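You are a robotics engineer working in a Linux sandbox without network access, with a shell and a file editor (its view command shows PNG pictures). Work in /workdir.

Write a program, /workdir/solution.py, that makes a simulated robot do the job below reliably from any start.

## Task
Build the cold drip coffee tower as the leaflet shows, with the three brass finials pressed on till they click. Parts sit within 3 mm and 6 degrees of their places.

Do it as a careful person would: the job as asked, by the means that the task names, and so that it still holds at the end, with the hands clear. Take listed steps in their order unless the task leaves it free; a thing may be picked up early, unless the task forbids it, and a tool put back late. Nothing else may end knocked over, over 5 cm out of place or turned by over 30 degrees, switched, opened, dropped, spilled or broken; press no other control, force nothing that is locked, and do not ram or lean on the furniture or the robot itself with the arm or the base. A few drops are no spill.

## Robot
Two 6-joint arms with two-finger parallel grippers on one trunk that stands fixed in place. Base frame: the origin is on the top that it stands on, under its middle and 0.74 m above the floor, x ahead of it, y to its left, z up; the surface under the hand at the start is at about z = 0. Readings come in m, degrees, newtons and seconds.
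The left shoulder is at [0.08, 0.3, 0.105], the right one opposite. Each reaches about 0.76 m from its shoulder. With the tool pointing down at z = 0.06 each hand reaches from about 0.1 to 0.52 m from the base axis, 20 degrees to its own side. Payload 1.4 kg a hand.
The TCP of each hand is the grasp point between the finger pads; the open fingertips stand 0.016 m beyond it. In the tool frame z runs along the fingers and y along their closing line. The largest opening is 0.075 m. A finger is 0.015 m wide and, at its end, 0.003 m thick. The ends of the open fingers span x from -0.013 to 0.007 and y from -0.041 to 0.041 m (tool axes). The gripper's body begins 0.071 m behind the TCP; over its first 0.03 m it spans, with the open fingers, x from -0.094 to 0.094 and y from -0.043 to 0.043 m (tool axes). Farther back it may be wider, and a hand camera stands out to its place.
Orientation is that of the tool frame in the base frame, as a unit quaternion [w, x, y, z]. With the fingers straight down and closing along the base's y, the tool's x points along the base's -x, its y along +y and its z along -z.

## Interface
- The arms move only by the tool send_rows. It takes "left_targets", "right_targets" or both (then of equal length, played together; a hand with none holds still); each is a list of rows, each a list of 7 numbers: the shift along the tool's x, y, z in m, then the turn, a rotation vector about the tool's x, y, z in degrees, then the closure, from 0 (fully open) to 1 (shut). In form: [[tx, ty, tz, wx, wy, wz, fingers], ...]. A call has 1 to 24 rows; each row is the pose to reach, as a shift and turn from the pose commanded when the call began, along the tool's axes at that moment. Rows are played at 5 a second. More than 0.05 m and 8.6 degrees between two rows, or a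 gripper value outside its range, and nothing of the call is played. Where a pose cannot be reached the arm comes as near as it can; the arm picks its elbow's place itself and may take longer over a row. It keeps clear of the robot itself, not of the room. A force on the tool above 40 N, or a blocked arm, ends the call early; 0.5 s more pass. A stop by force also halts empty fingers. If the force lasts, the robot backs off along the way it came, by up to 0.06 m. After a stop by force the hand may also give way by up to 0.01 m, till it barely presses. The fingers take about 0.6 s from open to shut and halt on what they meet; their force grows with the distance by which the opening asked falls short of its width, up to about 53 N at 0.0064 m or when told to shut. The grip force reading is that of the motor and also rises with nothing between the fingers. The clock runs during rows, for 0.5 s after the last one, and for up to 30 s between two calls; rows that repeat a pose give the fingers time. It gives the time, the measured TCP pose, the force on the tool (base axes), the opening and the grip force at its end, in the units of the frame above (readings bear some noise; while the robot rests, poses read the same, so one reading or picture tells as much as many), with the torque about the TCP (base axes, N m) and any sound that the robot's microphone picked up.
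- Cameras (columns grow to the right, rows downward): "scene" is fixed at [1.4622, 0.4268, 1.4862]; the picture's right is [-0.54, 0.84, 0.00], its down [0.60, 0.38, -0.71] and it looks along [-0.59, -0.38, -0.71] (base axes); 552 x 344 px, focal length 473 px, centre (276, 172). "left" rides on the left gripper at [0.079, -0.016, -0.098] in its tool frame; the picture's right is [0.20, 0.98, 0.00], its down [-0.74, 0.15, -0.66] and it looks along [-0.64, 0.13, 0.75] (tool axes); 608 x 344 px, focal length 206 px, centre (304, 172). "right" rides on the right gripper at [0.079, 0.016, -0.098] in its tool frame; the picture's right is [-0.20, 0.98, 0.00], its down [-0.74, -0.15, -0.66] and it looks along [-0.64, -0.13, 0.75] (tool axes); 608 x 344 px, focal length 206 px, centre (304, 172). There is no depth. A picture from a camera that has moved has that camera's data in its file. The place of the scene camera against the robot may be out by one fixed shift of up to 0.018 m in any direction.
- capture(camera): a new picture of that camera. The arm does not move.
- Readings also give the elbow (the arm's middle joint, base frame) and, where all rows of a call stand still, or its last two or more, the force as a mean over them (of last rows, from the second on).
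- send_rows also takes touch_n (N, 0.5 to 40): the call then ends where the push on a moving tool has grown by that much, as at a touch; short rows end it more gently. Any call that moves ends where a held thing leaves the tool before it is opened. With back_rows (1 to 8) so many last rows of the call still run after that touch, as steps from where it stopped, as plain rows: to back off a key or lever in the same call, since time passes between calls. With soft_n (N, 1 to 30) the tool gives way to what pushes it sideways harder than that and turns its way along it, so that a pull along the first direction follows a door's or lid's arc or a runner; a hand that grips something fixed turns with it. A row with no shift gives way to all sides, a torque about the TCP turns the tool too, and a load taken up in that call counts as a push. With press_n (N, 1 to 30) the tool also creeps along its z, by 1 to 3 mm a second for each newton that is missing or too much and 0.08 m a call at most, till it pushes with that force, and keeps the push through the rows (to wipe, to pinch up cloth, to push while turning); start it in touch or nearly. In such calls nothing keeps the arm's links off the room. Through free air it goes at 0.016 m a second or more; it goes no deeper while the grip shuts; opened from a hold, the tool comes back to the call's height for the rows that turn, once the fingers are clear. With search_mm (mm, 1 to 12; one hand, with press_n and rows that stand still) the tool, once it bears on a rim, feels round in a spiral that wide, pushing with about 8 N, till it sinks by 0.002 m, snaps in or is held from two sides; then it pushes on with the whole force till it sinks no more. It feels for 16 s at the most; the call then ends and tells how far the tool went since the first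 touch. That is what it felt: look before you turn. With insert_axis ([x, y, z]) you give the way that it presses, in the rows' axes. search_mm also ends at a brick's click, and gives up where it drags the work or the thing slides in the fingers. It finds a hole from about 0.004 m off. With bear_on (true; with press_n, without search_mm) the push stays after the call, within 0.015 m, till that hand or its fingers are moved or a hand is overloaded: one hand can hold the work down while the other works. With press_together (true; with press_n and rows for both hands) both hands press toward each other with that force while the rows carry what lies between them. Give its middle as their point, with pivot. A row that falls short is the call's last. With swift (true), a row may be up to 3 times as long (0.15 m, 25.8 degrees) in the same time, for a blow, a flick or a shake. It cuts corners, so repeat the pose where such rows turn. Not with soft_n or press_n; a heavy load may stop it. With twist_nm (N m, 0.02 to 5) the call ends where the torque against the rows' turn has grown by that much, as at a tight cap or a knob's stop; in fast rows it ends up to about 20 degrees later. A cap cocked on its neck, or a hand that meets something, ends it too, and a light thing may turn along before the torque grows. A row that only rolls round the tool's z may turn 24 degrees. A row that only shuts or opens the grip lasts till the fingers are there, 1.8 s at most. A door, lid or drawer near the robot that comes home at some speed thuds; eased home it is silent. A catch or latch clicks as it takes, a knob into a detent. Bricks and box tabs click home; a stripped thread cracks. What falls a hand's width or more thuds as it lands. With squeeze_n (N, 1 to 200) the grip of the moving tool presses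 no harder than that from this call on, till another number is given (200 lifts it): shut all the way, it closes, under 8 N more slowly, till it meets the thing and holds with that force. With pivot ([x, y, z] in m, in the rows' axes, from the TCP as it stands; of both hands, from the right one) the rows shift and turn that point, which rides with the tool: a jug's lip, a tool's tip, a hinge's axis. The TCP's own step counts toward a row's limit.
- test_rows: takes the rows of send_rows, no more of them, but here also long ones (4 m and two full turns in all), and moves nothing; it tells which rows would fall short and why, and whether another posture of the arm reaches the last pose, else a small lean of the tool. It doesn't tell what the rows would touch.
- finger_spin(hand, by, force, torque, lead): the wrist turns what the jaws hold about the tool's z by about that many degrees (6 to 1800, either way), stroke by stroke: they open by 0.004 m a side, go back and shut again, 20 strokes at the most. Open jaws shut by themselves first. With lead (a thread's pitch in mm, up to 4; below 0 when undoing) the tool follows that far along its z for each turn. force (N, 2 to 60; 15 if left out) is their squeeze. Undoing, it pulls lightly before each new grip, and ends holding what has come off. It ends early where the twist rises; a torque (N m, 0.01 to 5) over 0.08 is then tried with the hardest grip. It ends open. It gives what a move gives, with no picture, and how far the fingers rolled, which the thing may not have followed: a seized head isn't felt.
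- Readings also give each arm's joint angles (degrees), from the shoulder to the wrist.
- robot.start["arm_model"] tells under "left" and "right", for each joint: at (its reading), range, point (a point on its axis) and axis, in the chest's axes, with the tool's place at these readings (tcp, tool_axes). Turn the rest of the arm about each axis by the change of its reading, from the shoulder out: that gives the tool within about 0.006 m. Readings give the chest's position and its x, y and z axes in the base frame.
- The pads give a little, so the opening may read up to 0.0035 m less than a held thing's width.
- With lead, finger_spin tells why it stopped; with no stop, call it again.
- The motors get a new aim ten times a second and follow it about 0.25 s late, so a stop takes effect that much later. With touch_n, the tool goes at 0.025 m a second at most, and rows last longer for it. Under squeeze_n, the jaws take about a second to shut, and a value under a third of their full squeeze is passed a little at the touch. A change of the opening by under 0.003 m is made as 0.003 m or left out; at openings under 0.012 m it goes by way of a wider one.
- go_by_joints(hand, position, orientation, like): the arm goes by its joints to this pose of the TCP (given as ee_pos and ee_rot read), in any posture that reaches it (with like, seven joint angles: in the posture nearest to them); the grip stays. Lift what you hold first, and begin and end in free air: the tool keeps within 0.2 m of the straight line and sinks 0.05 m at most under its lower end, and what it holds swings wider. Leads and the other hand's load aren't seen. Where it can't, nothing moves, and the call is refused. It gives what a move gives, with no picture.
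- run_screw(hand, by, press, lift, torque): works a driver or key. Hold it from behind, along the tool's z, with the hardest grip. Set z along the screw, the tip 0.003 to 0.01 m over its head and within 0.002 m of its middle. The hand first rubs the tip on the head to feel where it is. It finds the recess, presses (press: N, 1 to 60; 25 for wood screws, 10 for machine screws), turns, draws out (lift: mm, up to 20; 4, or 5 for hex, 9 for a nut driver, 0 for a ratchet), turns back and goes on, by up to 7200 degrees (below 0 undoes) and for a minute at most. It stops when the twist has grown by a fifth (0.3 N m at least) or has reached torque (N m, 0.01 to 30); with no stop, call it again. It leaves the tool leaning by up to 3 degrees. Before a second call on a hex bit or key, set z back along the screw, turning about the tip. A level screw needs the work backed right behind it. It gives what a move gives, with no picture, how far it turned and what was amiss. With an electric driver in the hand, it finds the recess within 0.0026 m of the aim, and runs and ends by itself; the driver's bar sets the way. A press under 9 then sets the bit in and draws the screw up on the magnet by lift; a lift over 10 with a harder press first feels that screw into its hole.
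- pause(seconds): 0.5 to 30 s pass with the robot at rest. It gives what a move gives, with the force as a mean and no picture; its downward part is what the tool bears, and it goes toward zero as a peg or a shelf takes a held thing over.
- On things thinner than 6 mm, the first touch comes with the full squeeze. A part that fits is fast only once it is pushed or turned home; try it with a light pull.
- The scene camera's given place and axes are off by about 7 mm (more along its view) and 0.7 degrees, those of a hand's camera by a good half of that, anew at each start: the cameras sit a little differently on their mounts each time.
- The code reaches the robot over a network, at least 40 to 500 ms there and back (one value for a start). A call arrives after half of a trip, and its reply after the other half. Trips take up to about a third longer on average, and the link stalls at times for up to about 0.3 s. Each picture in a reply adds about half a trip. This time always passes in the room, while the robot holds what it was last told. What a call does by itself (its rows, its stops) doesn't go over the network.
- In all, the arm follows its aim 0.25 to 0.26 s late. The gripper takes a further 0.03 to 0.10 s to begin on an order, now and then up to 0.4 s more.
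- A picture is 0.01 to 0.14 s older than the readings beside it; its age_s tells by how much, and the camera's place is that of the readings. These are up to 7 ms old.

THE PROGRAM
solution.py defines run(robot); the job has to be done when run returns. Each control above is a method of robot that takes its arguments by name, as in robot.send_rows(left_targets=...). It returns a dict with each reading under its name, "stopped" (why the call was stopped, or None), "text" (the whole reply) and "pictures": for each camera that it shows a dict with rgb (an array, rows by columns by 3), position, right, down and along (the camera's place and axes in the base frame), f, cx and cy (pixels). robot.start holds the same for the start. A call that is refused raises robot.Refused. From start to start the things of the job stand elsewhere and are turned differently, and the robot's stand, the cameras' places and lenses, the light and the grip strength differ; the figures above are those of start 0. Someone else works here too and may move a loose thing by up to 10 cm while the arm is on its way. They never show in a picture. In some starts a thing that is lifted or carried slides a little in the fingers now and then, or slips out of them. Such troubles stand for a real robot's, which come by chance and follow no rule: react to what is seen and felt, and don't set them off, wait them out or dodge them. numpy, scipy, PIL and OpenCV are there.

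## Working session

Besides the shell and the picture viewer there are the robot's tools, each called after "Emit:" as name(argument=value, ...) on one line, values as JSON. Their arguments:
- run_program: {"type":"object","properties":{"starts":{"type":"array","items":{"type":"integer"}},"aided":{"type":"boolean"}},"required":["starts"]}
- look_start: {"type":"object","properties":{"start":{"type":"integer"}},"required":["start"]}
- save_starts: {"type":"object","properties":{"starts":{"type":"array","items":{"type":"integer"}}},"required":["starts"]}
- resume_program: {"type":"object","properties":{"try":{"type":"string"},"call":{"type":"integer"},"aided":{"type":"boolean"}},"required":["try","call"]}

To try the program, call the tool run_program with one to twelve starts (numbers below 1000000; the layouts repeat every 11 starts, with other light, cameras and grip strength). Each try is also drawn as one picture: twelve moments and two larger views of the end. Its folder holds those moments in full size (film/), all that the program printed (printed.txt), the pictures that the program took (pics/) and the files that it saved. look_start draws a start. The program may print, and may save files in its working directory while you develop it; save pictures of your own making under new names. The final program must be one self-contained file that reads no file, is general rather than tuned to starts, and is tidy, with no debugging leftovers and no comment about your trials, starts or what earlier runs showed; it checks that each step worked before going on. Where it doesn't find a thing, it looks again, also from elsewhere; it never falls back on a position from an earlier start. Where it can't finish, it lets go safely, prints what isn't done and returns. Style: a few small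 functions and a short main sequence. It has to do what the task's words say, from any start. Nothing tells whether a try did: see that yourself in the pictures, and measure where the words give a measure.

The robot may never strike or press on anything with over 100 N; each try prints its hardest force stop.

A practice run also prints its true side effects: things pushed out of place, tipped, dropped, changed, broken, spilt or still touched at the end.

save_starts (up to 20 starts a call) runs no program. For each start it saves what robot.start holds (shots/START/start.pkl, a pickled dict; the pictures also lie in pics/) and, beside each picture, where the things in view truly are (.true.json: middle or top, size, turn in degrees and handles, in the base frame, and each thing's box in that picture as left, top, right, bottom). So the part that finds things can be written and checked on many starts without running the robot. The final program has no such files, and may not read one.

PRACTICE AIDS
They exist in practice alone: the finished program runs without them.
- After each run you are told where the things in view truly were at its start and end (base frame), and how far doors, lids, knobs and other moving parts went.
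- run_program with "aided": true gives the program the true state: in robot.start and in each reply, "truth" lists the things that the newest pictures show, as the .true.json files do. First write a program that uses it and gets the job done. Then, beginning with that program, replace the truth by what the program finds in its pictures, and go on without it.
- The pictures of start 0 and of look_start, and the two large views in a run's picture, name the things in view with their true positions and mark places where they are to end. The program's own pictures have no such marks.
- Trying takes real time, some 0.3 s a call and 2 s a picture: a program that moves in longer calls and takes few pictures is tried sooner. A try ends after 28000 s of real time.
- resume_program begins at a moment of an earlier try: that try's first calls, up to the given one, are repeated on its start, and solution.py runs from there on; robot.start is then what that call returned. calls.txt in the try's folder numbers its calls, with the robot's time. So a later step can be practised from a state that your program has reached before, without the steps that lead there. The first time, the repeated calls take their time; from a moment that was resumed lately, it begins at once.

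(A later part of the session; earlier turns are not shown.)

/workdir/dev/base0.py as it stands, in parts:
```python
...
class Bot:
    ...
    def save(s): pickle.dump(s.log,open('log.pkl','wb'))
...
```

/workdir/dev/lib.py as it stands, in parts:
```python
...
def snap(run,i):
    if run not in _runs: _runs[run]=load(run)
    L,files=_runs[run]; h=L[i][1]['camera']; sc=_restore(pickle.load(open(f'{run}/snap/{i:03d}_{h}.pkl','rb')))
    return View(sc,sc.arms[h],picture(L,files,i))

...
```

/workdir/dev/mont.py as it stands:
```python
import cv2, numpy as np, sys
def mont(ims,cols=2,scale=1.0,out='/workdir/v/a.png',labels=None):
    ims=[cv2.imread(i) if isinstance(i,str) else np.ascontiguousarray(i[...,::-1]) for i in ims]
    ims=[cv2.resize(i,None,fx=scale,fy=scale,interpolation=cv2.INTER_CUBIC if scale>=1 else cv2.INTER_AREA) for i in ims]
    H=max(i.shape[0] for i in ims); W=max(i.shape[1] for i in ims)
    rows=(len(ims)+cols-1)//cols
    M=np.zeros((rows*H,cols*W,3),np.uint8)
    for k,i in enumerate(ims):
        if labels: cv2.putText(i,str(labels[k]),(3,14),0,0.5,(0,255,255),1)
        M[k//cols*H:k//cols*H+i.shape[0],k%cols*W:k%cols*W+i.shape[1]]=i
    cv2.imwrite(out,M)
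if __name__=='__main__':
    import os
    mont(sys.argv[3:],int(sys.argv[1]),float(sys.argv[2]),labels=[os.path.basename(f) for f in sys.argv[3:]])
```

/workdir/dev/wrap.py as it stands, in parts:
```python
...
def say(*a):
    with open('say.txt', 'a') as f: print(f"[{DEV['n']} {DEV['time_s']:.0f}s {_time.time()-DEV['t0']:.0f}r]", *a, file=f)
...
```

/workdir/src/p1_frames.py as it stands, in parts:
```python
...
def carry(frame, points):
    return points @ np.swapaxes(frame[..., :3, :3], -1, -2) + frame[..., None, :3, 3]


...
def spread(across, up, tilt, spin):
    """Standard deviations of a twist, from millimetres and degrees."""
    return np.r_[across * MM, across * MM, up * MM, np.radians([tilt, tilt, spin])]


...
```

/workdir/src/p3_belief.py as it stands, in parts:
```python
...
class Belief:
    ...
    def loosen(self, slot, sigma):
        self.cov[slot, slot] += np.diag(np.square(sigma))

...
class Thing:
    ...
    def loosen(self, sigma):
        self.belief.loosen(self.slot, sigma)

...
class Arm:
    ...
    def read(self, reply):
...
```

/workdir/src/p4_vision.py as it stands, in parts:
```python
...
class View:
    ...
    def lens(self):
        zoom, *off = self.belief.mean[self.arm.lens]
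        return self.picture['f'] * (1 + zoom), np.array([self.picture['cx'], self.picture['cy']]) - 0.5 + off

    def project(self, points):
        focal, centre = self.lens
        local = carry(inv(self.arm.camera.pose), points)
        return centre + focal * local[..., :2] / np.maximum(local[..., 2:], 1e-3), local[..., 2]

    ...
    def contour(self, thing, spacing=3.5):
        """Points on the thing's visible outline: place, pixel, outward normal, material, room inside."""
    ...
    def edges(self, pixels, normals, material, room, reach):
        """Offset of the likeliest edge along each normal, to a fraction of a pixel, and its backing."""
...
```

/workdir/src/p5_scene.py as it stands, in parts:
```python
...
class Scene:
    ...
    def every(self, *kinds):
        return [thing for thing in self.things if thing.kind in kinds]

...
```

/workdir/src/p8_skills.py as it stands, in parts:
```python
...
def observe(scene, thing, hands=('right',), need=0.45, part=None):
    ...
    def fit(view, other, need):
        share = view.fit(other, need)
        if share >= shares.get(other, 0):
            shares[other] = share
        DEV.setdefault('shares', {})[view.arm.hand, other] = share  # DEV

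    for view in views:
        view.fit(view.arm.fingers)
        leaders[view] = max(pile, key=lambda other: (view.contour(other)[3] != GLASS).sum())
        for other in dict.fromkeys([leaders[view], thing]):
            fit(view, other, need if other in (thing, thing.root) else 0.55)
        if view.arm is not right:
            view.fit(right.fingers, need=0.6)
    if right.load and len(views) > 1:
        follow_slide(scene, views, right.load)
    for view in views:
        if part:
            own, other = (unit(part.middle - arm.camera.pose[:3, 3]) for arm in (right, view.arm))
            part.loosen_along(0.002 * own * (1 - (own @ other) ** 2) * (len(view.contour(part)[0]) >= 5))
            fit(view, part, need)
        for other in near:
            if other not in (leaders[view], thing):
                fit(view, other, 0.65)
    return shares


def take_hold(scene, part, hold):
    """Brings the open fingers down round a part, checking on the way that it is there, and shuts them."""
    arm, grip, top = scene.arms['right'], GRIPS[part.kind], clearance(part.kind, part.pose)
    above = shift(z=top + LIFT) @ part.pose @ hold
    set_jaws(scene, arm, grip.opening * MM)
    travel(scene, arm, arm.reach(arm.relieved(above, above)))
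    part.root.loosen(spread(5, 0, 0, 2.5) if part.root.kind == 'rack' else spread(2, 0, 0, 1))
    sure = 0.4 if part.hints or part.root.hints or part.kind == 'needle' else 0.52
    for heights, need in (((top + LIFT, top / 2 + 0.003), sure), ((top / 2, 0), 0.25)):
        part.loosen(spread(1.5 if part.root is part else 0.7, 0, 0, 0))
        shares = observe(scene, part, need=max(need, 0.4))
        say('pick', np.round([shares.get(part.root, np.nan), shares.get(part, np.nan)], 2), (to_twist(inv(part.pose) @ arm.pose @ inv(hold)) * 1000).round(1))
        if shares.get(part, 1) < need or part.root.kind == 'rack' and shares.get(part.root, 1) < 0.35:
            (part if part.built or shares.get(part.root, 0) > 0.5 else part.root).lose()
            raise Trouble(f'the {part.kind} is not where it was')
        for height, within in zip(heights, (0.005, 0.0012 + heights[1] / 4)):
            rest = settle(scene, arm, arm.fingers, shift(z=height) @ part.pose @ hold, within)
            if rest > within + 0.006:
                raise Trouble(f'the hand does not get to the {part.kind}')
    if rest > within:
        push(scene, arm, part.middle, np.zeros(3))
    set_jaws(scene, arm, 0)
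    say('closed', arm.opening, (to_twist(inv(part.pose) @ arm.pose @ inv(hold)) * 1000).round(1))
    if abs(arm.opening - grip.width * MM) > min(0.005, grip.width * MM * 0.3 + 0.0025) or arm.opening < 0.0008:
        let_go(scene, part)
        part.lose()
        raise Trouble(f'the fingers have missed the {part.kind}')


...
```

```bash
cd /workdir; cat dev/rep.py; cat dev/lib.py; cat dev/mk.sh; cat dev/dry.py; cat dev/sv.py; cat dev/ed.py
```

```text
"""replays the looks from 'lifted' to the first 'down' with the present code: python3 dev/rep.py runs,.. kinds,.. [patch files]"""
exec(open('/workdir/dev/lib.py').read())
import re
SAID=[]
def say(*a): SAID.append(a)
def case(a):
    run,name,c0,tags,patch=a
    if patch: exec(open(patch).read(),globals())
    L,files=load(run); step=[s for s in STEPS if s.name==name][0]
    sc=_restore(pickle.load(open(f'{run}/snap/{c0:03d}_right.pkl','rb'))); R=sc.arms['right']; part=R.load
    part.put(R.fingers,part.pose,spread(1.5,1.5,1.5,1.5),R.pose@shift(z=PAD))
    holder=[t for t in sc.things if t.built==step.on][0]; seat=Seat(holder,step); at=[c0-1]
    def look(scene,arm):
        while True:
            at[0]+=1; n,kw,r=L[at[0]]
            if n=='capture': assert kw['camera']==arm.hand; return View(scene,arm,picture(L,files,at[0]))
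            for e in sc.arms.values(): e.read(r)
    globals()['look']=look
    def advance():
        j0={h:a.joints for h,a in sc.arms.items()}
        while L[at[0]+1][0]!='capture':
            at[0]+=1
            for e in sc.arms.values(): e.read(L[at[0]][2])
        for h,a in sc.arms.items():
            if abs(a.joints-j0[h]).max()>20: sc.belief.loosen(a.errors,0.1*np.r_[a.FIXED,a.PLAY]); sc.belief.loosen(a.stand,spread(1,0.6,0.06,0.03))
    observe(sc,part); shs=[]; SAID.clear()
    for c,tag in tags:
        advance()
        if tag=='hover':
            part.loosen(spread(2.5,2.5,2,2))
            for t in sc.things:
                if t.built: t.loosen(spread(0.3,0.1,0.1,0.2))
        try: inspect(sc,part,seat,tag)
        except Trouble as t: return 'slid',np.zeros(3),run[5:],c,np.ones(4)
    tr=[truth_pose(t) for i in (c-1,c) for t in tlist(L[i][2])]
    def near(t):
        c=[P for k,P in tr if k==t.kind and norm(P[:3,3]-t.pose[:3,3])<0.025]
        return c[0] if c else None
    P,H=near(part),near(holder); sh=np.fmin.reduce([s[1] for s in SAID if s[0]!='slide?'])
    if P is None or H is None: return part.kind,np.full(3,np.nan),run[5:],c,sh
    if holder.kind in SYMMETRY: H=min(H@spins(holder.kind),key=lambda h:norm(h[:3,:3]-holder.pose[:3,:3]))
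    true=(P[:3,3]-(H@seat.offset)[:3,3])*1000
    mid=carry(part.pose,np.array([[0,0,part.shape.middle[2]]]))[0]-[0,0,part.shape.middle[2]] if part.kind!='shelf' else part.pose[:3,3]
    h=np.degrees(np.arctan2(R.pose[1,2],R.pose[0,2]))
    return part.kind,turn('z',-h)[:3,:3]@((mid-seat.pose[:3,3])*1000-true),run[5:],c,sh
if __name__=='__main__':
  import multiprocessing as mp,warnings; warnings.simplefilter('ignore')
  for patch in sys.argv[3:] or ['']:
    cases=[]
    for run in sorted(r for a in sys.argv[1].split(',') for r in glob.glob('runs/'+a+'*')):
        if not os.path.exists(run+'/log.pkl') or run.endswith('022_start27'): continue
        for blk in open(run+'/say.txt').read().split('STEP ')[1:]:
            name=blk.split('\n')[0]
            if not any(k in name for k in sys.argv[2].split(',')): continue
            blk=blk.split('TROUBLE')[0]
            seq=[(int(c),t) for c,t in re.findall(r'\[(\d+) \d+s \d+r\] (lifted|hover2|hover|near2|near|down) ',blk)]; t=[s[1] for s in seq]+['down']
            if 'hover' in t and t.count('lifted')==1: cases.append((run,name,seq[0][0],seq[1:t.index('down')],patch if patch!='-' else ''))
    out=collections.defaultdict(list); t0=time.time()
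    with mp.Pool(2) as p:
        for r in p.imap(case,cases):
            out[r[0]].append(r[1:])
            if np.nanmin(r[4][1:])<0.42 or r[0]=='slid': print('  low',r[0],r[2],r[3],r[4],r[1].round(1))
    print('==',patch,round(time.time()-t0),'s')
    for k,v in out.items():
        E=np.array([x[0] for x in v]); E=E[np.isfinite(E[:,0])]; h=norm(E[:,:2],axis=1); print(f'{k:16s}',len(E),len(v),'share',np.nanmean([x[3] for x in v],0).round(2),*(['mean',E.mean(0).round(1),'sd',E.std(0).round(1),'level rms %.2f max %.1f'%(np.sqrt((h**2).mean()),h.max())] if len(E) else []))
import sys, os, glob, pickle, time
sys.path.insert(0,'/workdir/dev'); os.chdir('/workdir')
for _f in sorted(glob.glob('/workdir/src/p*.py')): exec(compile(open(_f).read(),_f,'exec'))
np.set_printoptions(precision=4,suppress=True,linewidth=200)
from mont import mont
def overlay(view,things,S=2,crop=None,gamma=0.8,marks=True):
    im=cv2.resize((255*(view.picture['rgb']/255.)**gamma).astype(np.uint8),None,fx=S,fy=S,interpolation=cv2.INTER_CUBIC)
    for t in things:
        if not t.parent: continue
        P,uv,n,m,room=view.contour(t)
        if not len(P): continue
        off,b=view.edges(uv,n,m,room,1.5)
        for p,o,bb in zip(uv,off,b):
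            c=(0,255,0) if abs(o)<0.8 and bb>0.35 else (255,0,0)
            cv2.circle(im,tuple((((p+0.5)*S-0.5)*16).astype(int).tolist()),int(16*(0.6 if S<3 else 1)),c,-1,cv2.LINE_AA,4)
    if crop is not None: x0,y0,x1,y1=[int(v*S) for v in crop]; im=im[max(y0,0):y1,max(x0,0):x1]
    return im
KIND={'tower base':'base','tower shelf':'shelf','drip dish':'drip dish','small carafe':'carafe','white funnel':'funnel','pale post':'pale post','dark post':'dark post','coffee cylinder':'coffee cylinder','steel filter':'filter','red spreader':'spreader','water globe':'globe','globe lid':'lid','drip needle':'needle','brass finial':'finial'}
def truth_pose(t):
    k=KIND.get(t['name'])
    if k is None: return None,None
    c=np.array(t['centre']); T=shift(c[0],c[1],t['foot_top_z'][0])
    if k in('base','shelf'): T=T@turn('z',t['yaw']+90)@shift(x=-0.01675)
    return k,T
def tlist(r):
    T=r['truth']; return T['things'] if isinstance(T,dict) else T
def replay(run):
    """yields (index, merged reply, hand, picture) for captures; calls on_read for moves"""
    L=pickle.load(open(run+'/log.pkl','rb')); return L
exec(open('/workdir/dev/wrap.py').read()); look=_look
class Still:
    def __init__(s,start): s.start=start
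def load(run):
    L=pickle.load(open(run+'/log.pkl','rb')); files=[f for f in sorted(glob.glob(run+'/pics/*.png'),key=lambda f:int(os.path.basename(f).split('_')[0])) if not os.path.basename(f).startswith('000')]
    caps=[i for i,l in enumerate(L) if l[0]=='capture']
    assert len(files)>=len(caps),(len(files),len(caps))
    return L,dict(zip(caps,files))
def picture(L,files,i):
    h=L[i][1]['camera']; return dict(L[i][2]['pictures'][h],rgb=cv2.imread(files[i])[...,::-1].copy())
def views(run,scene=None):
    L,files=load(run); sc=scene or Scene(Still(L[0][2]))
    for h,a in sc.arms.items(): View(sc,a,L[0][2]['pictures'][h]).fit(a.fingers)
    yield sc
    for i,(name,kw,r) in enumerate(L):
        if i and 'right_ee_pos' in r:
            for a in sc.arms.values(): a.read(r)
        if name=='capture': yield View(sc,sc.arms[kw['camera']],picture(L,files,i))
def all_truth(run):
    L=pickle.load(open(run+'/log.pkl','rb')); T={}
    for _,_,r in L:
        if r.get('truth'):
            for t in tlist(r): T.setdefault((t['name'],tuple(t['centre'])),t)
    return list(T.values())
_runs={}
def snap(run,i):
    if run not in _runs: _runs[run]=load(run)
    L,files=_runs[run]; h=L[i][1]['camera']; sc=_restore(pickle.load(open(f'{run}/snap/{i:03d}_{h}.pkl','rb')))
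    return View(sc,sc.arms[h],picture(L,files,i))

state_of,restored=_state,_restore
def load(run):
    L=pickle.load(open(run+'/log.pkl','rb')); files=[f for f in sorted(glob.glob(run+'/pics/*.png'),key=lambda f:int(os.path.basename(f).split('_')[0])) if not os.path.basename(f).startswith('000')]
    import re; c0=int(re.search(r'^CALL0=(\d+)',open(run+'/solution.py').read(),re.M).group(1)); L=[L[0]]*(c0+1)+L[1:]
    caps=[i for i,l in enumerate(L) if l[0]=='capture']
    return L,dict(zip(caps,files[len(files)-len(caps):]))
#!/bin/bash
cd /workdir; cat src/p*.py dev/wrap.py "$@" > solution.py; python3 -m py_compile solution.py
"""dry run of the planning with a perfect robot: [FALL=1] python3 dev/dry.py layouts..."""
exec(open('/workdir/dev/lib.py').read())
def send(scene,arm,commands,**o):
    arm.command=np.array(commands[-1]); assert np.isfinite(arm.command).all()
    w=GRIPS[CUR[0]].width*MM if arm.hand=='right' else 0
    arm.read({arm.hand+'_joint angles':np.insert(arm.command,2,0),arm.hand+'_opening':max(w,(1-arm.closure)*0.075),'right_ft_force':0})
    scene.clicks+=1
    return {'text':'click','right_ft_force':0,'stopped':None}
def observe(scene,thing,hands=('right',),need=0,part=None): return {t:1 for t in scene.things}
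CUR=['base']; LOG=[]
def say(*a):
    if a[0]=='choose': LOG.append('t%d %.2f/%.2f'%tuple(a[2]))
    if a[0]=='pressing': LOG.append('P t%d F%.0f e%.2f'%tuple(a[1]))
    if a[0]=='drag': LOG.append(f'drag {a[1]:.2f} {norm(a[3][:3])*1000:.0f}mm')
    if a[0]=='TROUBLE': LOG.append(f'!{a[2]}')
    if a[0]=='free place': LOG.append(f'free {a[1]} {a[2]:.2f}')
    if a[0]=='dragged': CUR[0]='drip dish'
_drag=drag
def drag(*a): CUR[0]='base'; _drag(*a)
class R: Refused=KeyError
def test(s):
    global print,RANDOM
    sc=restored(pickle.load(open(f'/tmp/fnd/{s}.pkl','rb')),R); out=[]; print=lambda *a:None; RANDOM=np.random.default_rng(s+int(os.environ.get('SEED',0)))
    for a in sc.arms.values(): a.command=a.joints; a.closure=0.84*(a.hand=='left'); a.way=np.zeros(6)
    t0=time.time()
    for step in STEPS:
        CUR[0]=step.kind; LOG.clear(); t1=time.time(); tag=''
        if os.environ.get('FALL') and step.kind in ('carafe','pale post','coffee cylinder','dark post','finial','globe','needle') and step.name[-1] not in '2':
            p=[t for t in sc.every(step.kind) if not t.built][0]; rest=min(rests(p.kind),key=lambda r:abs(lean(r)-90))
            while True:
                P=shift(*RANDOM.uniform((0.1,-0.7),(0.5,0.1)))@turn('z',RANDOM.uniform(0,360))@rest
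                if sc.gap(p,P)>0.005: break
            p.put(sc.belief,P,spread(1,0,0,1)); p.hints=[P]; tag=f'FALLEN {p.middle[:2].round(2)}'
        ok=persist(sc,step.name,4,build,step)
        if ok and step.kind=='finial': persist(sc,step.name,1,press_home,[t for t in sc.things if t.built==step.name][0])
        if tag or not os.environ.get('FALL') or not ok: out.append(f'{step.name:16s} {time.time()-t1:3.0f}s {tag} '+' '.join(dict.fromkeys(LOG))+('' if ok else ' FAIL'))
        if not ok:
            if not tag: break
            seat=seat_for(sc,step); p.put(seat.holder,seat.pose,spread(1,1,1,1)); p.built=step.name; sc.arms['right'].load=None
    return f'== {s} {time.time()-t0:.0f}s\n'+('\n' if os.environ.get('FALL') else ' | ').join(' '.join(o.split()) for o in out)
if __name__=='__main__':
    import multiprocessing as mp
    with mp.Pool(2) as p:
        for r in p.imap(test,[int(a) for a in sys.argv[1:]]): print(r,flush=True)
"""python3 dev/sv.py run kind[,kind] radius calls... : refit and overlay, cropped round the first kind"""
from lib import *
def caps(run): return sorted(int(os.path.basename(f).split('_')[0]) for f in glob.glob(run+'/snap/[0-9]*.pkl'))
def show(run,kinds,r,calls,cols=2,W=700,fit=True):
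    ims=[]
    for i in calls:
        v=snap(run,i); sc=v.scene; R=sc.arms['right']
        ts=[t for k in kinds for t in sc.things if t.parent and (t.kind==k or t.built==k or k=='load' and t is R.load)]
        if fit: v.fit(v.arm.fingers); sh=[v.fit(t,need=0.3) for t in ts]; print(i,v.arm.hand,np.array(sh,float).round(2))
        m=v.project(carry(R.pose,np.array([[0,0,0.015]])))[0][0]
        m=np.clip(m,[r,r*0.75],[608-r,344-r*0.75])
        im=overlay(v,ts+[R.fingers],4,(m[0]-r,m[1]-r*0.75,m[0]+r,m[1]+r*0.75))
        ims.append(cv2.resize(im,(W,W*3//4),interpolation=cv2.INTER_AREA))
    mont(ims,cols,1,labels=calls)
if __name__=='__main__':
    run='runs/'+sys.argv[1]
    if len(sys.argv)==2: print(caps(run)); sys.exit()
    calls=[int(c) for c in sys.argv[4:]]
    show(run,sys.argv[2].split(','),float(sys.argv[3]),calls,2 if len(calls)<5 else 3,700 if len(calls)<5 else 500)
def sub(p,a,b):
    p='/workdir/src/'+[f for f in __import__('os').listdir('/workdir/src') if f.startswith(p)][0] if '/' not in p else p
    s=open(p).read(); assert s.count(a)==1,(p,a,s.count(a)); open(p,'w').write(s.replace(a,b))
def cut(p,a,b,new):
    """replaces from a up to (not including) b; b None = to the end"""
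    p='/workdir/src/'+[f for f in __import__('os').listdir('/workdir/src') if f.startswith(p)][0] if '/' not in p else p
    s=open(p).read(); assert s.count(a)==1,(p,a,s.count(a)); i=s.index(a); j=len(s) if b is None else s.index(b,i+1); open(p,'w').write(s[:i]+new+s[j:])
```

```bash
cd /workdir; for s in 23 25 28 29 32 33; do echo == $s; awk '/STEP globe/,/STEP lid/' runs/025_start$s/say.txt | cut -c1-150 | grep -v choose; done
```

```text
== 23
[666 1095s 872r] STEP globe
[671 1108s 877r] pick [0.72] [  4.6  -4.1  37.3   3.  -17.2   6.7]
[674 1111s 878r] pick [0.53] [ 0.1  0.2 12.7  2.3  3.3  1.4]
[676 1114s 879r] closed 0.0493 [-1.1  1.8  0.8 11.   4.6 -4.5]
[678 1116s 881r] lifted 0.0493 [0.64] [ 1.   0.2 -1.3 -1.2  7.3  1.5]
[683 1128s 889r] slide? [0.56 0.61 0.56 0.57 0.56 0.58 0.26 0.3 ] -1.5
[683 1128s 890r] hover [0.42 0.76 0.67 0.57] [ 1.  -2.5 33. ] 1.7 sd [0.4 0.4 0.2] lag [-0.4  0.1 -1.  -1.  -0.3 -0.3]
[688 1133s 894r] slide? [0.49 0.55 0.54 0.55 0.45 0.46 0.32 0.38] 0.0
[688 1133s 894r] near [0.37 0.6  0.67 0.51] [-1.   0.6 22.4] 0.3 sd [0.3 0.3 0.2] lag [ 0.1 -0.  -0.7 -1.4  0.4  0.3]
[693 1138s 899r] near [0.34 0.58 0.65 0.61] [-0.2  0.6 20.5] 0.3 sd [0.2 0.3 0.2] lag [-0.1  0.3 -1.3 -0.9  0.1  0.2]
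[696 1142s 904r] down [0.24 0.56 0.47 0.56] [ 1.7  0.8 -0.5] 0.4 sd [0.3 0.4 0.2] lag [ 0.  -0.1 -0.6 -1.1  0.3  0.3]
[700 1147s 908r] after [0.16 0.74 0.49 0.5 ] [0.3 0.4 0.5] 0.8 sd [0.3 0.3 0.2] lag [ 0.3  0.6 -1.3  1.   0.2  0.2]
[700 1147s 908r] STEP lid
== 25
[678 1073s 876r] STEP globe
[683 1088s 881r] pick [0.69] [ 0.7 -1.8 39.5 10.9  6.3 -2. ]
[686 1090s 882r] pick [0.65] [-2.4  0.9 14.4  2.5 -4.3  4.8]
[689 1093s 883r] closed 0.049 [ 0.8  1.3 -0.3  2.9  0.   0.5]
[691 1095s 884r] lifted 0.049 [0.53] [  0.5  -0.2   0.6  12.7  11.4 -17.7]
[696 1108s 894r] slide? [0.48 0.49 0.56 0.45 0.46 0.43 0.26 0.38] -6.7
[696 1108s 894r] hover [0.22 0.65 0.77 0.52] [ 1.8  1.2 35.6] 2.8 sd [0.4 0.5 0.3] lag [ 0.4 -0.2 -0.5 -1.3  0.1  0. ]
[700 1113s 898r] slide? [0.51 0.53 0.45 0.55 0.36 0.34 0.21 0.37] 5.3
[700 1113s 898r] near [0.25 0.66 0.67 0.65] [-3.3 -3.9 20.3] 5.1 sd [0.2 0.4 0.3] lag [ 0.4 -0.5  0.1 -1.9  0.1  0.3]
[705 1117s 902r] near [0.24 0.6  0.67 0.59] [ 1.2  1.  19.7] 0.3 sd [0.2 0.4 0.2] lag [ 0.8 -0.3 -0.3 -1.5  0.4  0.2]
[710 1121s 907r] near [0.24 0.61 0.67 0.48] [-0.1  1.2 20.8] 0.3 sd [0.2 0.4 0.2] lag [ 0.2 -0.6  0.1 -2.1 -0.2  0.1]
[713 1125s 912r] down [0.28 0.5  0.39 0.7 ] [-1.9  0.   1.7] 1.3 sd [0.3 0.4 0.2] lag [ 0.6 -0.3  0.6 -1.6  0.2  0.3]
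[717 1130s 916r] after [0.2  0.84 0.37 0.61] [-0.7  0.2 -0.4] 0.6 sd [0.3 0.6 0.3] lag [ 0.2  0.3 -0.3  0.4  0.3  0.1]
[717 1130s 916r] STEP lid
== 28
[604 952s 821r] STEP globe
[609 965s 826r] pick [0.67] [  3.7  -2.3  32.   -5.9 -15.7  -0.6]
[611 966s 827r] pick [0.62] [-1.1 -0.8 15.8  2.4  2.7  3.8]
[615 970s 828r] closed 0.0491 [0.2 1.3 0.9 4.3 2.2 1. ]
[617 972s 830r] lifted 0.0491 [0.62] [ 0.7 -0.5 -1.8 -3.1 29.3 -4.8]
[622 985s 842r] hover [0.3  0.66 0.73 0.56] [-3.3  1.3 34.1] 3.3 sd [0.4 0.4 0.2] lag [-0.  -0.4 -0.5 -1.5  0.1 -0.3]
[627 990s 847r] near [0.29 0.41 0.62 0.58] [-0.2  0.7 19.1] 0.2 sd [0.2 0.4 0.2] lag [ 0.4  0.  -1.3 -1.1  0.3  0.4]
[630 993s 852r] down [0.35 0.53 0.46 0.54] [-2.3 -0.2  1. ] 0.3 sd [0.3 0.4 0.2] lag [ 0.2 -0.2 -0.5 -1.4  0.5  0.3]
[634 998s 857r] after [0.2  0.7  0.51 0.55] [ 0.6  0.5 -0.4] 0.6 sd [0.3 0.6 0.3] lag [ 0.   0.  -0.1  0.2 -0.1 -0.1]
[634 998s 857r] STEP lid
== 29
[680 1007s 857r] STEP globe
[685 1021s 865r] pick [0.76] [ 1.6 -8.6 35.8  2.5 11.6  2.9]
[688 1024s 866r] pick [0.65] [ 2.6  0.8 11.9 -0.6 -6.8 -7.5]
[692 1028s 868r] closed 0.0479 [-1.6  0.8  3.6  4.1  3.2 -2. ]
[694 1029s 869r] lifted 0.0479 [0.59] [ -1.7   0.4   0.7  -6.   19.7 -12.3]
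[698 1041s 878r] hover [0.27 0.61 0.8  0.44] [ 0.8 -5.5 32.6] 3.2 sd [2.  0.8 0.7] lag [-0.1 -0.1 -0.5 -1.4 -0.1 -0.4]
[701 1044s 882r] hover2 [0.26 0.67 0.8  0.64] [ 0.1 -1.2 32.1] 2.3 sd [0.3 0.3 0.2] lag [-0.1 -0.1 -0.5 -1.4 -0.1 -0.4]
[705 1048s 885r] slide? [0.4  0.49 0.45 0.42 0.32 0.38 0.09 0.31] 1.3
[705 1048s 886r] near [0.24 0.64 0.69 0.39] [ 1.7 -2.6 19.6] 0.7 sd [1.9 0.7 0.6] lag [-0.  -0.3 -0.1 -1.9 -0.1 -0.1]
[710 1051s 890r] near [0.26 0.62 0.71 0.39] [ 0.  -0.6 21.2] 0.5 sd [1.9 0.7 0.6] lag [ 0.6 -0.4 -0.3 -1.7  0.4 -0. ]
[713 1055s 896r] down [0.21 0.59 0.46 0.42] [ 1.5 -3.  -0.2] 0.4 sd [1.9 0.7 0.6] lag [ 0.6 -0.1 -0.  -2.1  0.6  0.1]
[718 1061s 901r] after [0.   0.74 0.56 0.6 ] [ 0.4  1.6 -0.1] 1.5 sd [0.3 0.4 0.2] lag [-0.3  0.1  0.2  0.1 -0.  -0.2]
[718 1061s 901r] STEP lid
== 32
[620 984s 818r] STEP globe
[625 998s 823r] pick [0.7] [ 2.   0.9 39.5 13.1 -6.5 -9.7]
[628 1000s 824r] pick [0.66] [-2.8 -0.5 12.4  1.   4.   8.6]
[632 1005s 826r] closed 0.0476 [-0.4  1.1  1.9  2.8 -1.8  2.1]
[634 1006s 828r] lifted 0.0478 [0.62] [ 0.2 -0.6  1.6  1.8 20.   4.7]
[639 1019s 839r] hover [0.26 0.76 0.64 0.51] [-2.8 -1.1 33.8] 1.4 sd [0.4 0.4 0.2] lag [ 0.  -0.2 -0.5 -1.4 -0.2 -0.1]
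[643 1022s 842r] slide? [0.53 0.58 0.45 0.48 0.34 0.48 0.26 0.25] 1.8
[643 1022s 843r] near [0.3  0.72 0.55 0.41] [-1.1 -3.7 21.5] 1.7 sd [2.1 0.4 0.6] lag [ 0.1 -0.4 -0.2 -1.9  0.1  0.1]
[646 1025s 846r] near [0.31 0.52 0.52 0.49] [ 0.4  2.7 18.3] 0.6 sd [0.3 0.3 0.2] lag [ 0.1 -0.3 -0.5 -1.7  0.1  0.1]
[651 1029s 851r] near [0.28 0.48 0.58 0.46] [ 2.  -1.7 21. ] 0.6 sd [0.3 0.3 0.2] lag [-0.1  0.4 -1.6 -0.9 -0.3 -0.2]
[654 1033s 857r] down [0.12 0.47 0.21 0.59] [ 2.7  3.7 15.6] 2.2 sd [0.4 0.8 0.2] lag [ 0.1  0.4  0.6 -0.3 -0.4  0.4]
[664 1043s 868r] slide? [0.47 0.56 0.56 0.46 0.29 0.42 0.21 0.29] -3.1
[664 1043s 869r] near [0.32 0.72 0.67 0.55] [-0.3 -0.1 17. ] 1.7 sd [0.4 0.3 0.2] lag [-0.5  0.1 -0.8 -1.4 -0.7 -0.5]
[669 1048s 874r] near [0.26 0.69 0.6  0.45] [ 0.6 -0.5 17.5] 0.7 sd [0.3 0.2 0.2] lag [ 0.3  0.1 -1.2 -1.3  0.4  0.3]
[674 1052s 878r] near [0.22 0.62 0.74 0.46] [-2.1 -3.  22.2] 0.4 sd [0.3 0.2 0.2] lag [-0.2 -0.3 -0.2 -1.7 -0.1  0.2]
[677 1055s 883r] down [0.26 0.59 0.47 0.46] [-1.6 -0.8 -0. ] 0.4 sd [0.3 0.3 0.2] lag [-0.2 -0.2 -0.2 -1.6 -0.  -0. ]
[682 1061s 887r] after [0.25 0.7  0.43 0.58] [ 0.3 -0.4 -0.1] 0.4 sd [0.5 0.5 0.2] lag [-0.1  0.5 -0.8  0.7 -0.1  0. ]
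[682 1061s 887r] STEP lid
== 33
[781 1139s 1008r] STEP globe
[786 1157s 1018r] pick [0.56] [  9.   -1.8  27.9  -3.6 -10.1 -16.2]
[789 1159s 1019r] pick [0.62] [-0.5 -2.9 11.4 -0.5 -2.8 -5.7]
[793 1164s 1021r] closed 0.0493 [ 2.2  1.5  2.  -2.7 -1.7  0.3]
[795 1165s 1022r] lifted 0.0493 [0.56] [-0.4  0.9  1.3 13.7  7.8 -4.5]
[800 1179s 1032r] hover [0.37 0.68 0.76 0.49] [-0.4  2.3 33.5] 2.9 sd [0.4 0.4 0.2] lag [-0.7 -0.1 -0.8 -0.7 -0.8 -0.5]
[805 1184s 1036r] near [0.33 0.51 0.65 0.36] [ 1.5  0.6 19. ] 0.4 sd [1.8 0.8 0.6] lag [-1.   0.4 -1.4 -0.7 -1.3 -0.4]
[809 1187s 1040r] near [0.29 0.55 0.62 0.43] [ 0.1 -2.  20.3] 0.2 sd [1.9 0.8 0.6] lag [-0.7 -0.1 -0.4 -1.5 -1.2 -0.5]
[814 1191s 1043r] near [0.28 0.56 0.66 0.48] [ 0.4  3.  20.3] 0.4 sd [0.2 0.2 0.1] lag [-0.5  0.2 -1.1 -1.  -0.7 -0.1]
[817 1195s 1049r] down [0.25 0.53 0.36 0.61] [ 0.2 -0.5  0.5] 0.6 sd [0.3 0.3 0.2] lag [-1.1 -0.2 -0.2 -1.6 -1.3 -0.4]
[821 1199s 1053r] after [0.   0.61 0.41 0.65] [ 1.4  0.2 -1.3] 0.6 sd [0.3 0.5 0.2] lag [-1.3  0.6 -0.8  0.8 -1.4 -0.4]
[821 1199s 1053r] STEP lid
```

```bash
cd /workdir; export OMP_NUM_THREADS=1 OPENBLAS_NUM_THREADS=1; python3 dev/sv.py 025_start32 "upper shelf,load" 110 638 639 645 646
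```

```text
638 right [0.24 0.75]
639 left [0.74 0.54]
645 right [0.27 0.54]
646 left [0.53 0.59]
```

View /workdir/v/a.png

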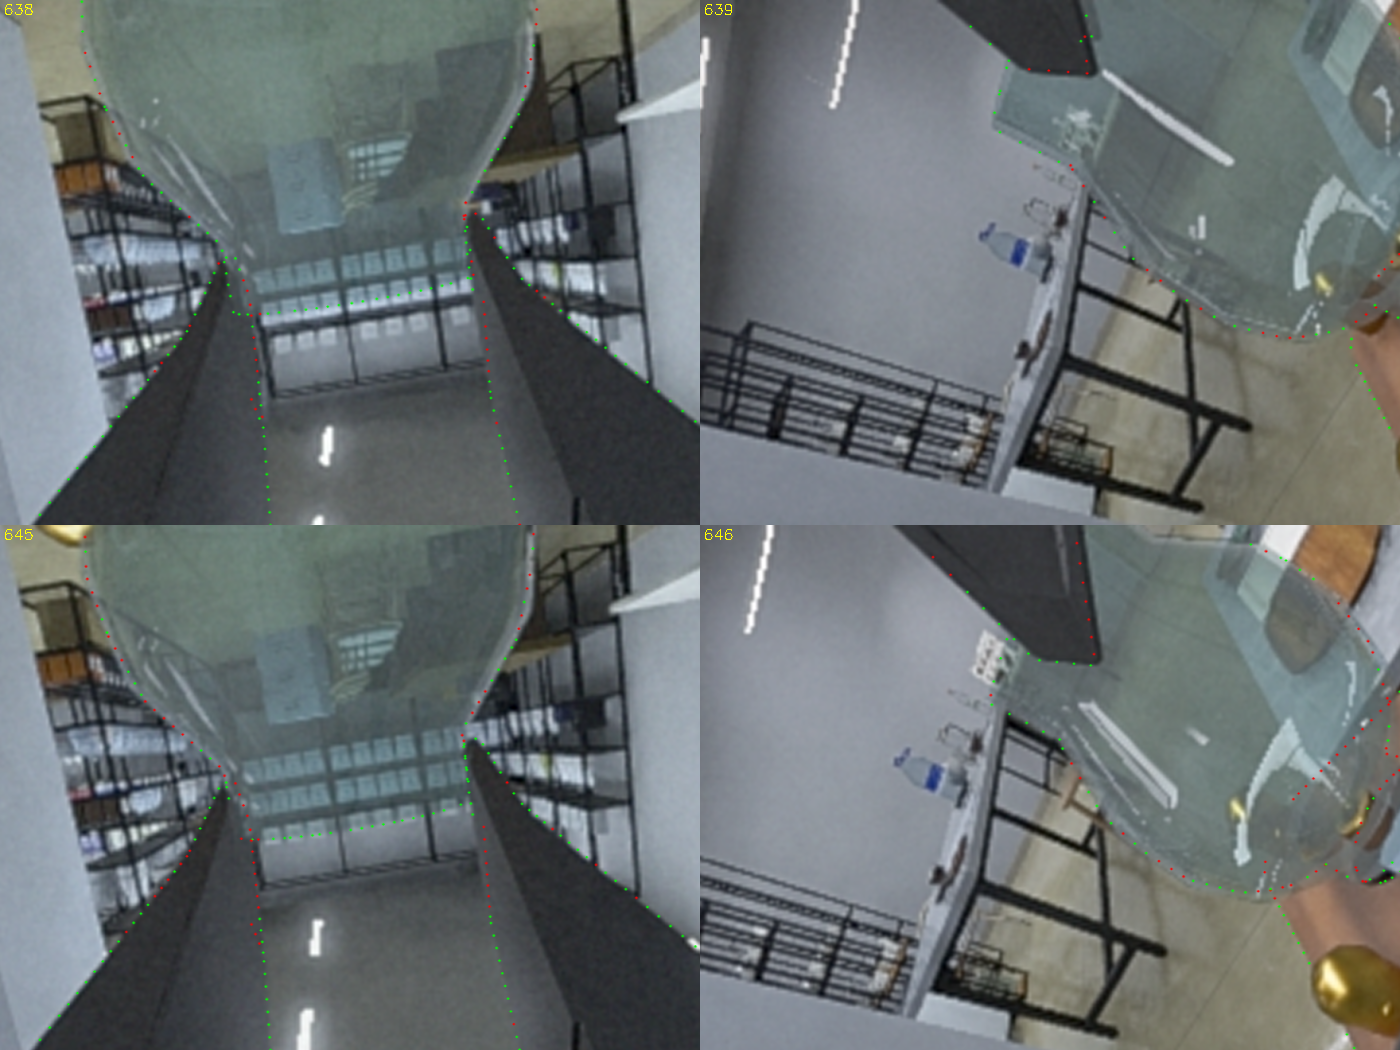

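```bash
cd /workdir; export OMP_NUM_THREADS=1 OPENBLAS_NUM_THREADS=1
python3 - <<'E'
s=open('/workdir/src/p8_skills.py').read()
i=s.index('def observe'); j=s.index('def take_hold')
o=s[i:j]
open('/tmp/pa.py','w').write(o.replace("fit(view, part, need)","fit(view, part, 0.33)"))
open('/tmp/pb.py','w').write(o.replace("fit(view, part, need)","fit(view, part, 0.33)").replace("fit(view, other, need if other in (thing, thing.root) else 0.55)","fit(view, other, need if other in (thing, thing.root) else 0.5)"))
E
python3 dev/rep.py 023,024,025 globe - /tmp/pa.py 2>&1 | tail -40
```

```text
  low globe 024_start26 666 [0.39 0.59 0.7  0.36] [-0.3 -0.6  0.7]
  low globe 024_start30 657 [0.33 0.64 0.71 0.41] [-1.9  1.5  0.7]
  low globe 025_start25 710 [0.2  0.58 0.64 0.41] [-2.2  1.4  2.8]
  low globe 025_start29 710 [0.23 0.57 0.64 0.34] [-2.6 -0.4  0.3]
  low globe 025_start32 651 [0.16 0.46 0.61 0.39] [0.7 0.9 1.5]
  low globe 025_start33 814 [0.28 0.54 0.64 0.36] [-1.8  0.7 -0.5]
== - 35 s
globe            14 14 share [0.28 0.57 0.64 0.44] mean [-0.4  1.   1.2] sd [1.3 0.9 1.1] level rms 1.95 max 2.8
  low globe 024_start26 666 [0.4  0.56 0.69 0.4 ] [ 0.8 -0.7 -0.1]
  low globe 024_start30 657 [0.33 0.64 0.71 0.41] [-0.1  1.9  0. ]
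  low globe 025_start29 710 [0.22 0.41 0.65 0.38] [ 1.2 -1.2 -0.2]
  low globe 025_start32 651 [0.19 0.56 0.59 0.4 ] [0.2 0.6 1.8]
  low globe 025_start33 814 [0.3  0.5  0.63 0.32] [-0.   0.2 -0.7]
== /tmp/pa.py 37 s
globe            14 14 share [0.28 0.53 0.64 0.46] mean [0.4 1.  1.1] sd [0.8 1.1 1.3] level rms 1.70 max 2.8
```

```bash
cd /workdir; export OMP_NUM_THREADS=1 OPENBLAS_NUM_THREADS=1
cat > dev/prof.py <<'E'
exec(open('/workdir/dev/lib.py').read())
import re
def case(a):
    run,c=a
    try: v=snap(run,c)
    except Exception as e: return np.zeros((0,5))
    sc=v.scene; g,=sc.every('globe'); g.loosen(spread(2,2,2,2))
    v.fit(v.arm.fingers); sh=v.fit(g,need=0.3)
    if not sh>0.3: return np.zeros((0,5))
    P,uv,n,m,room=v.contour(g); off,b=v.edges(uv,n,m,room,3)
    loc=carry(inv(g.pose),P); d=v.project(P)[1]
    return np.c_[loc[:,2]*1000,norm(loc[:,:2],axis=1)*1000,off*d/v.lens[0]*1000,b,d]
if __name__=='__main__':
    import multiprocessing as mp
    cases=[]
    for run in sorted(glob.glob('runs/02[345]_*')):
        if not os.path.exists(run+'/log.pkl'): continue
        t=open(run+'/say.txt').read()
        if 'STEP lid' not in t: continue
        blk=t.split('STEP globe')[1].split('STEP lid')[0]
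        for c,tag in re.findall(r'\[(\d+) \d+s \d+r\] (pick|hover|near|down|after) ',blk): cases.append((run,int(c)))
    with mp.Pool(2) as p: D=np.concatenate(p.map(case,cases))
    np.save('/tmp/prof.npy',D)
    for z in range(0,100,4):
        k=(D[:,0]>=z-0.01)&(D[:,0]<z+4); g=k&(D[:,3]>0.35)
        if g.sum()>5: print(z,k.sum(),'backed %.2f'%(g.sum()/k.sum()),'r %.1f'%D[g,1].mean(),np.percentile(D[g,2],[10,25,50,75,90]).round(1))
E
python3 dev/prof.py
```

```text
0 786 backed 0.98 r 19.5 [-2.  -0.7 -0.1  0.3  0.9]
4 112 backed 1.00 r 19.6 [-0.9 -0.2  0.3  0.7  1.3]
8 101 backed 0.99 r 19.6 [-0.7  0.   0.3  0.9  1.6]
12 27 backed 0.96 r 19.9 [-1.1 -0.1  0.3  0.6  1.4]
16 139 backed 0.99 r 24.9 [-1.5 -0.5  0.1  1.4  2.4]
20 371 backed 1.00 r 31.0 [-1.5 -0.7  0.1  0.9  1.7]
24 619 backed 1.00 r 32.9 [-1.3 -0.4  0.3  1.   1.7]
28 229 backed 1.00 r 36.3 [-1.4 -0.4  0.6  1.3  1.7]
32 406 backed 0.99 r 38.7 [-1.3 -0.4  0.1  0.7  1.4]
36 207 backed 0.99 r 39.6 [-1.5 -0.6 -0.1  0.4  1.2]
40 208 backed 1.00 r 40.4 [-0.9 -0.4  0.1  0.6  1.4]
44 293 backed 1.00 r 41.2 [-0.9 -0.2  0.1  0.6  1.3]
48 226 backed 1.00 r 41.2 [-1.  -0.5  0.   0.4  1. ]
52 201 backed 1.00 r 40.6 [-1.3 -0.5 -0.   0.4  0.9]
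56 276 backed 1.00 r 39.9 [-1.1 -0.6 -0.2  0.3  1. ]
60 217 backed 1.00 r 38.7 [-0.8 -0.1  0.3  0.7  1.2]
64 222 backed 1.00 r 37.4 [-1.  -0.1  0.6  0.9  1.4]
68 301 backed 0.99 r 35.8 [-1.1 -0.5 -0.1  0.3  0.9]
72 260 backed 0.99 r 32.9 [-1.1 -0.5 -0.1  0.1  0.6]
76 266 backed 0.99 r 29.6 [-1.  -0.5 -0.1  0.1  0.4]
80 268 backed 1.00 r 26.3 [-0.8 -0.3  0.   0.3  0.6]
84 269 backed 1.00 r 24.2 [-0.5 -0.1  0.2  0.6  1.2]
88 194 backed 1.00 r 24.2 [-0.5 -0.2  0.   0.2  0.6]
92 182 backed 1.00 r 24.3 [-0.6 -0.2 -0.   0.1  0.4]
96 1003 backed 0.99 r 24.2 [-0.7 -0.2  0.   0.2  0.8]
```

```bash
cd /workdir; export OMP_NUM_THREADS=1 OPENBLAS_NUM_THREADS=1
python3 dev/rep.py 025 "" /tmp/pa.py 2>&1 | tail -40
```

```text
  low globe 025_start25 710 [0.17 0.47 0.64 0.39] [0.5 1.3 2.4]
  low drip dish 025_start27 76 [0.09 0.87 0.32 0.76] [nan nan nan]
  low globe 025_start29 710 [0.22 0.51 0.66 0.31] [ 0.7 -0.8 -0.1]
  low lid 025_start29 738 [0.7  0.6  0.39 0.61] [nan nan nan]
  low finial 025_start32 597 [0.76 0.59 0.85 0.4 ] [nan nan nan]
  low needle 025_start32 748 [ nan 0.71 0.86 0.39] [nan nan nan]
  low shelf 025_start33 319 [0.5  0.3  0.37 0.7 ] [-0.8 -0.2 -1.3]
  low filter 025_start33 389 [0.7  0.39 0.69 0.45] [-2.7  0.9 -0.1]
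  low finial 025_start33 674 [0.81 0.75 0.91 0.31] [nan nan nan]
  low globe 025_start33 814 [0.28 0.51 0.62 0.29] [ 0.8 -0.  -1. ]
== /tmp/pa.py 235 s
carafe           8 8 share [0.59 0.66 0.59 0.58] mean [-0.   0.1  0.2] sd [0.4 0.5 0.5] level rms 0.64 max 0.9
funnel           8 8 share [0.72 0.7  0.66 0.78] mean [ 0.5 -0.3  1.1] sd [0.4 0.4 0.6] level rms 0.82 max 1.2
pale post        24 24 share [0.78 0.6  0.82 0.79] mean [ 0.2  0.9 -0.9] sd [0.9 0.8 1.9] level rms 1.51 max 2.7
shelf            13 13 share [0.89 0.71 0.75 0.7 ] mean [ 0.4 -0.  -0. ] sd [0.7 0.7 1.2] level rms 1.06 max 2.3
coffee cylinder  8 8 share [0.57 0.67 0.7  0.64] mean [-0.   0.1  0.4] sd [0.5 0.5 0.4] level rms 0.73 max 1.4
filter           8 8 share [0.76 0.67 0.76 0.62] mean [-0.3  0.2  0.8] sd [1.1 0.6 0.5] level rms 1.27 max 2.9
spreader         8 8 share [0.66 0.74 0.66 0.55] mean [0.4 0.  0.4] sd [0.5 0.5 1.2] level rms 0.83 max 1.7
dark post        23 23 share [0.75 0.64 0.77 0.82] mean [ 0.2 -0.2 -0. ] sd [0.6 0.8 0.7] level rms 1.08 max 2.1
finial           0 20 share [0.8  0.68 0.84 0.66]
globe            7 7 share [0.24 0.54 0.63 0.41] mean [0.6 0.6 0.9] sd [0.5 1.  1.3] level rms 1.46 max 2.2
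lid              2 7 share [0.73 0.66 0.5  0.65] mean [-0.5  0.1  0.8] sd [0.3 0.5 0.6] level rms 0.76 max 1.0
needle           1 7 share [ nan 0.68 0.82 0.59] mean [ 1.1  1.3 -2.6] sd [0. 0. 0.] level rms 1.71 max 1.7
drip dish        5 6 share [0.68 0.82 0.63 0.74] mean [-0.6  0.   1. ] sd [0.6 0.5 0.5] level rms 0.97 max 1.5
```

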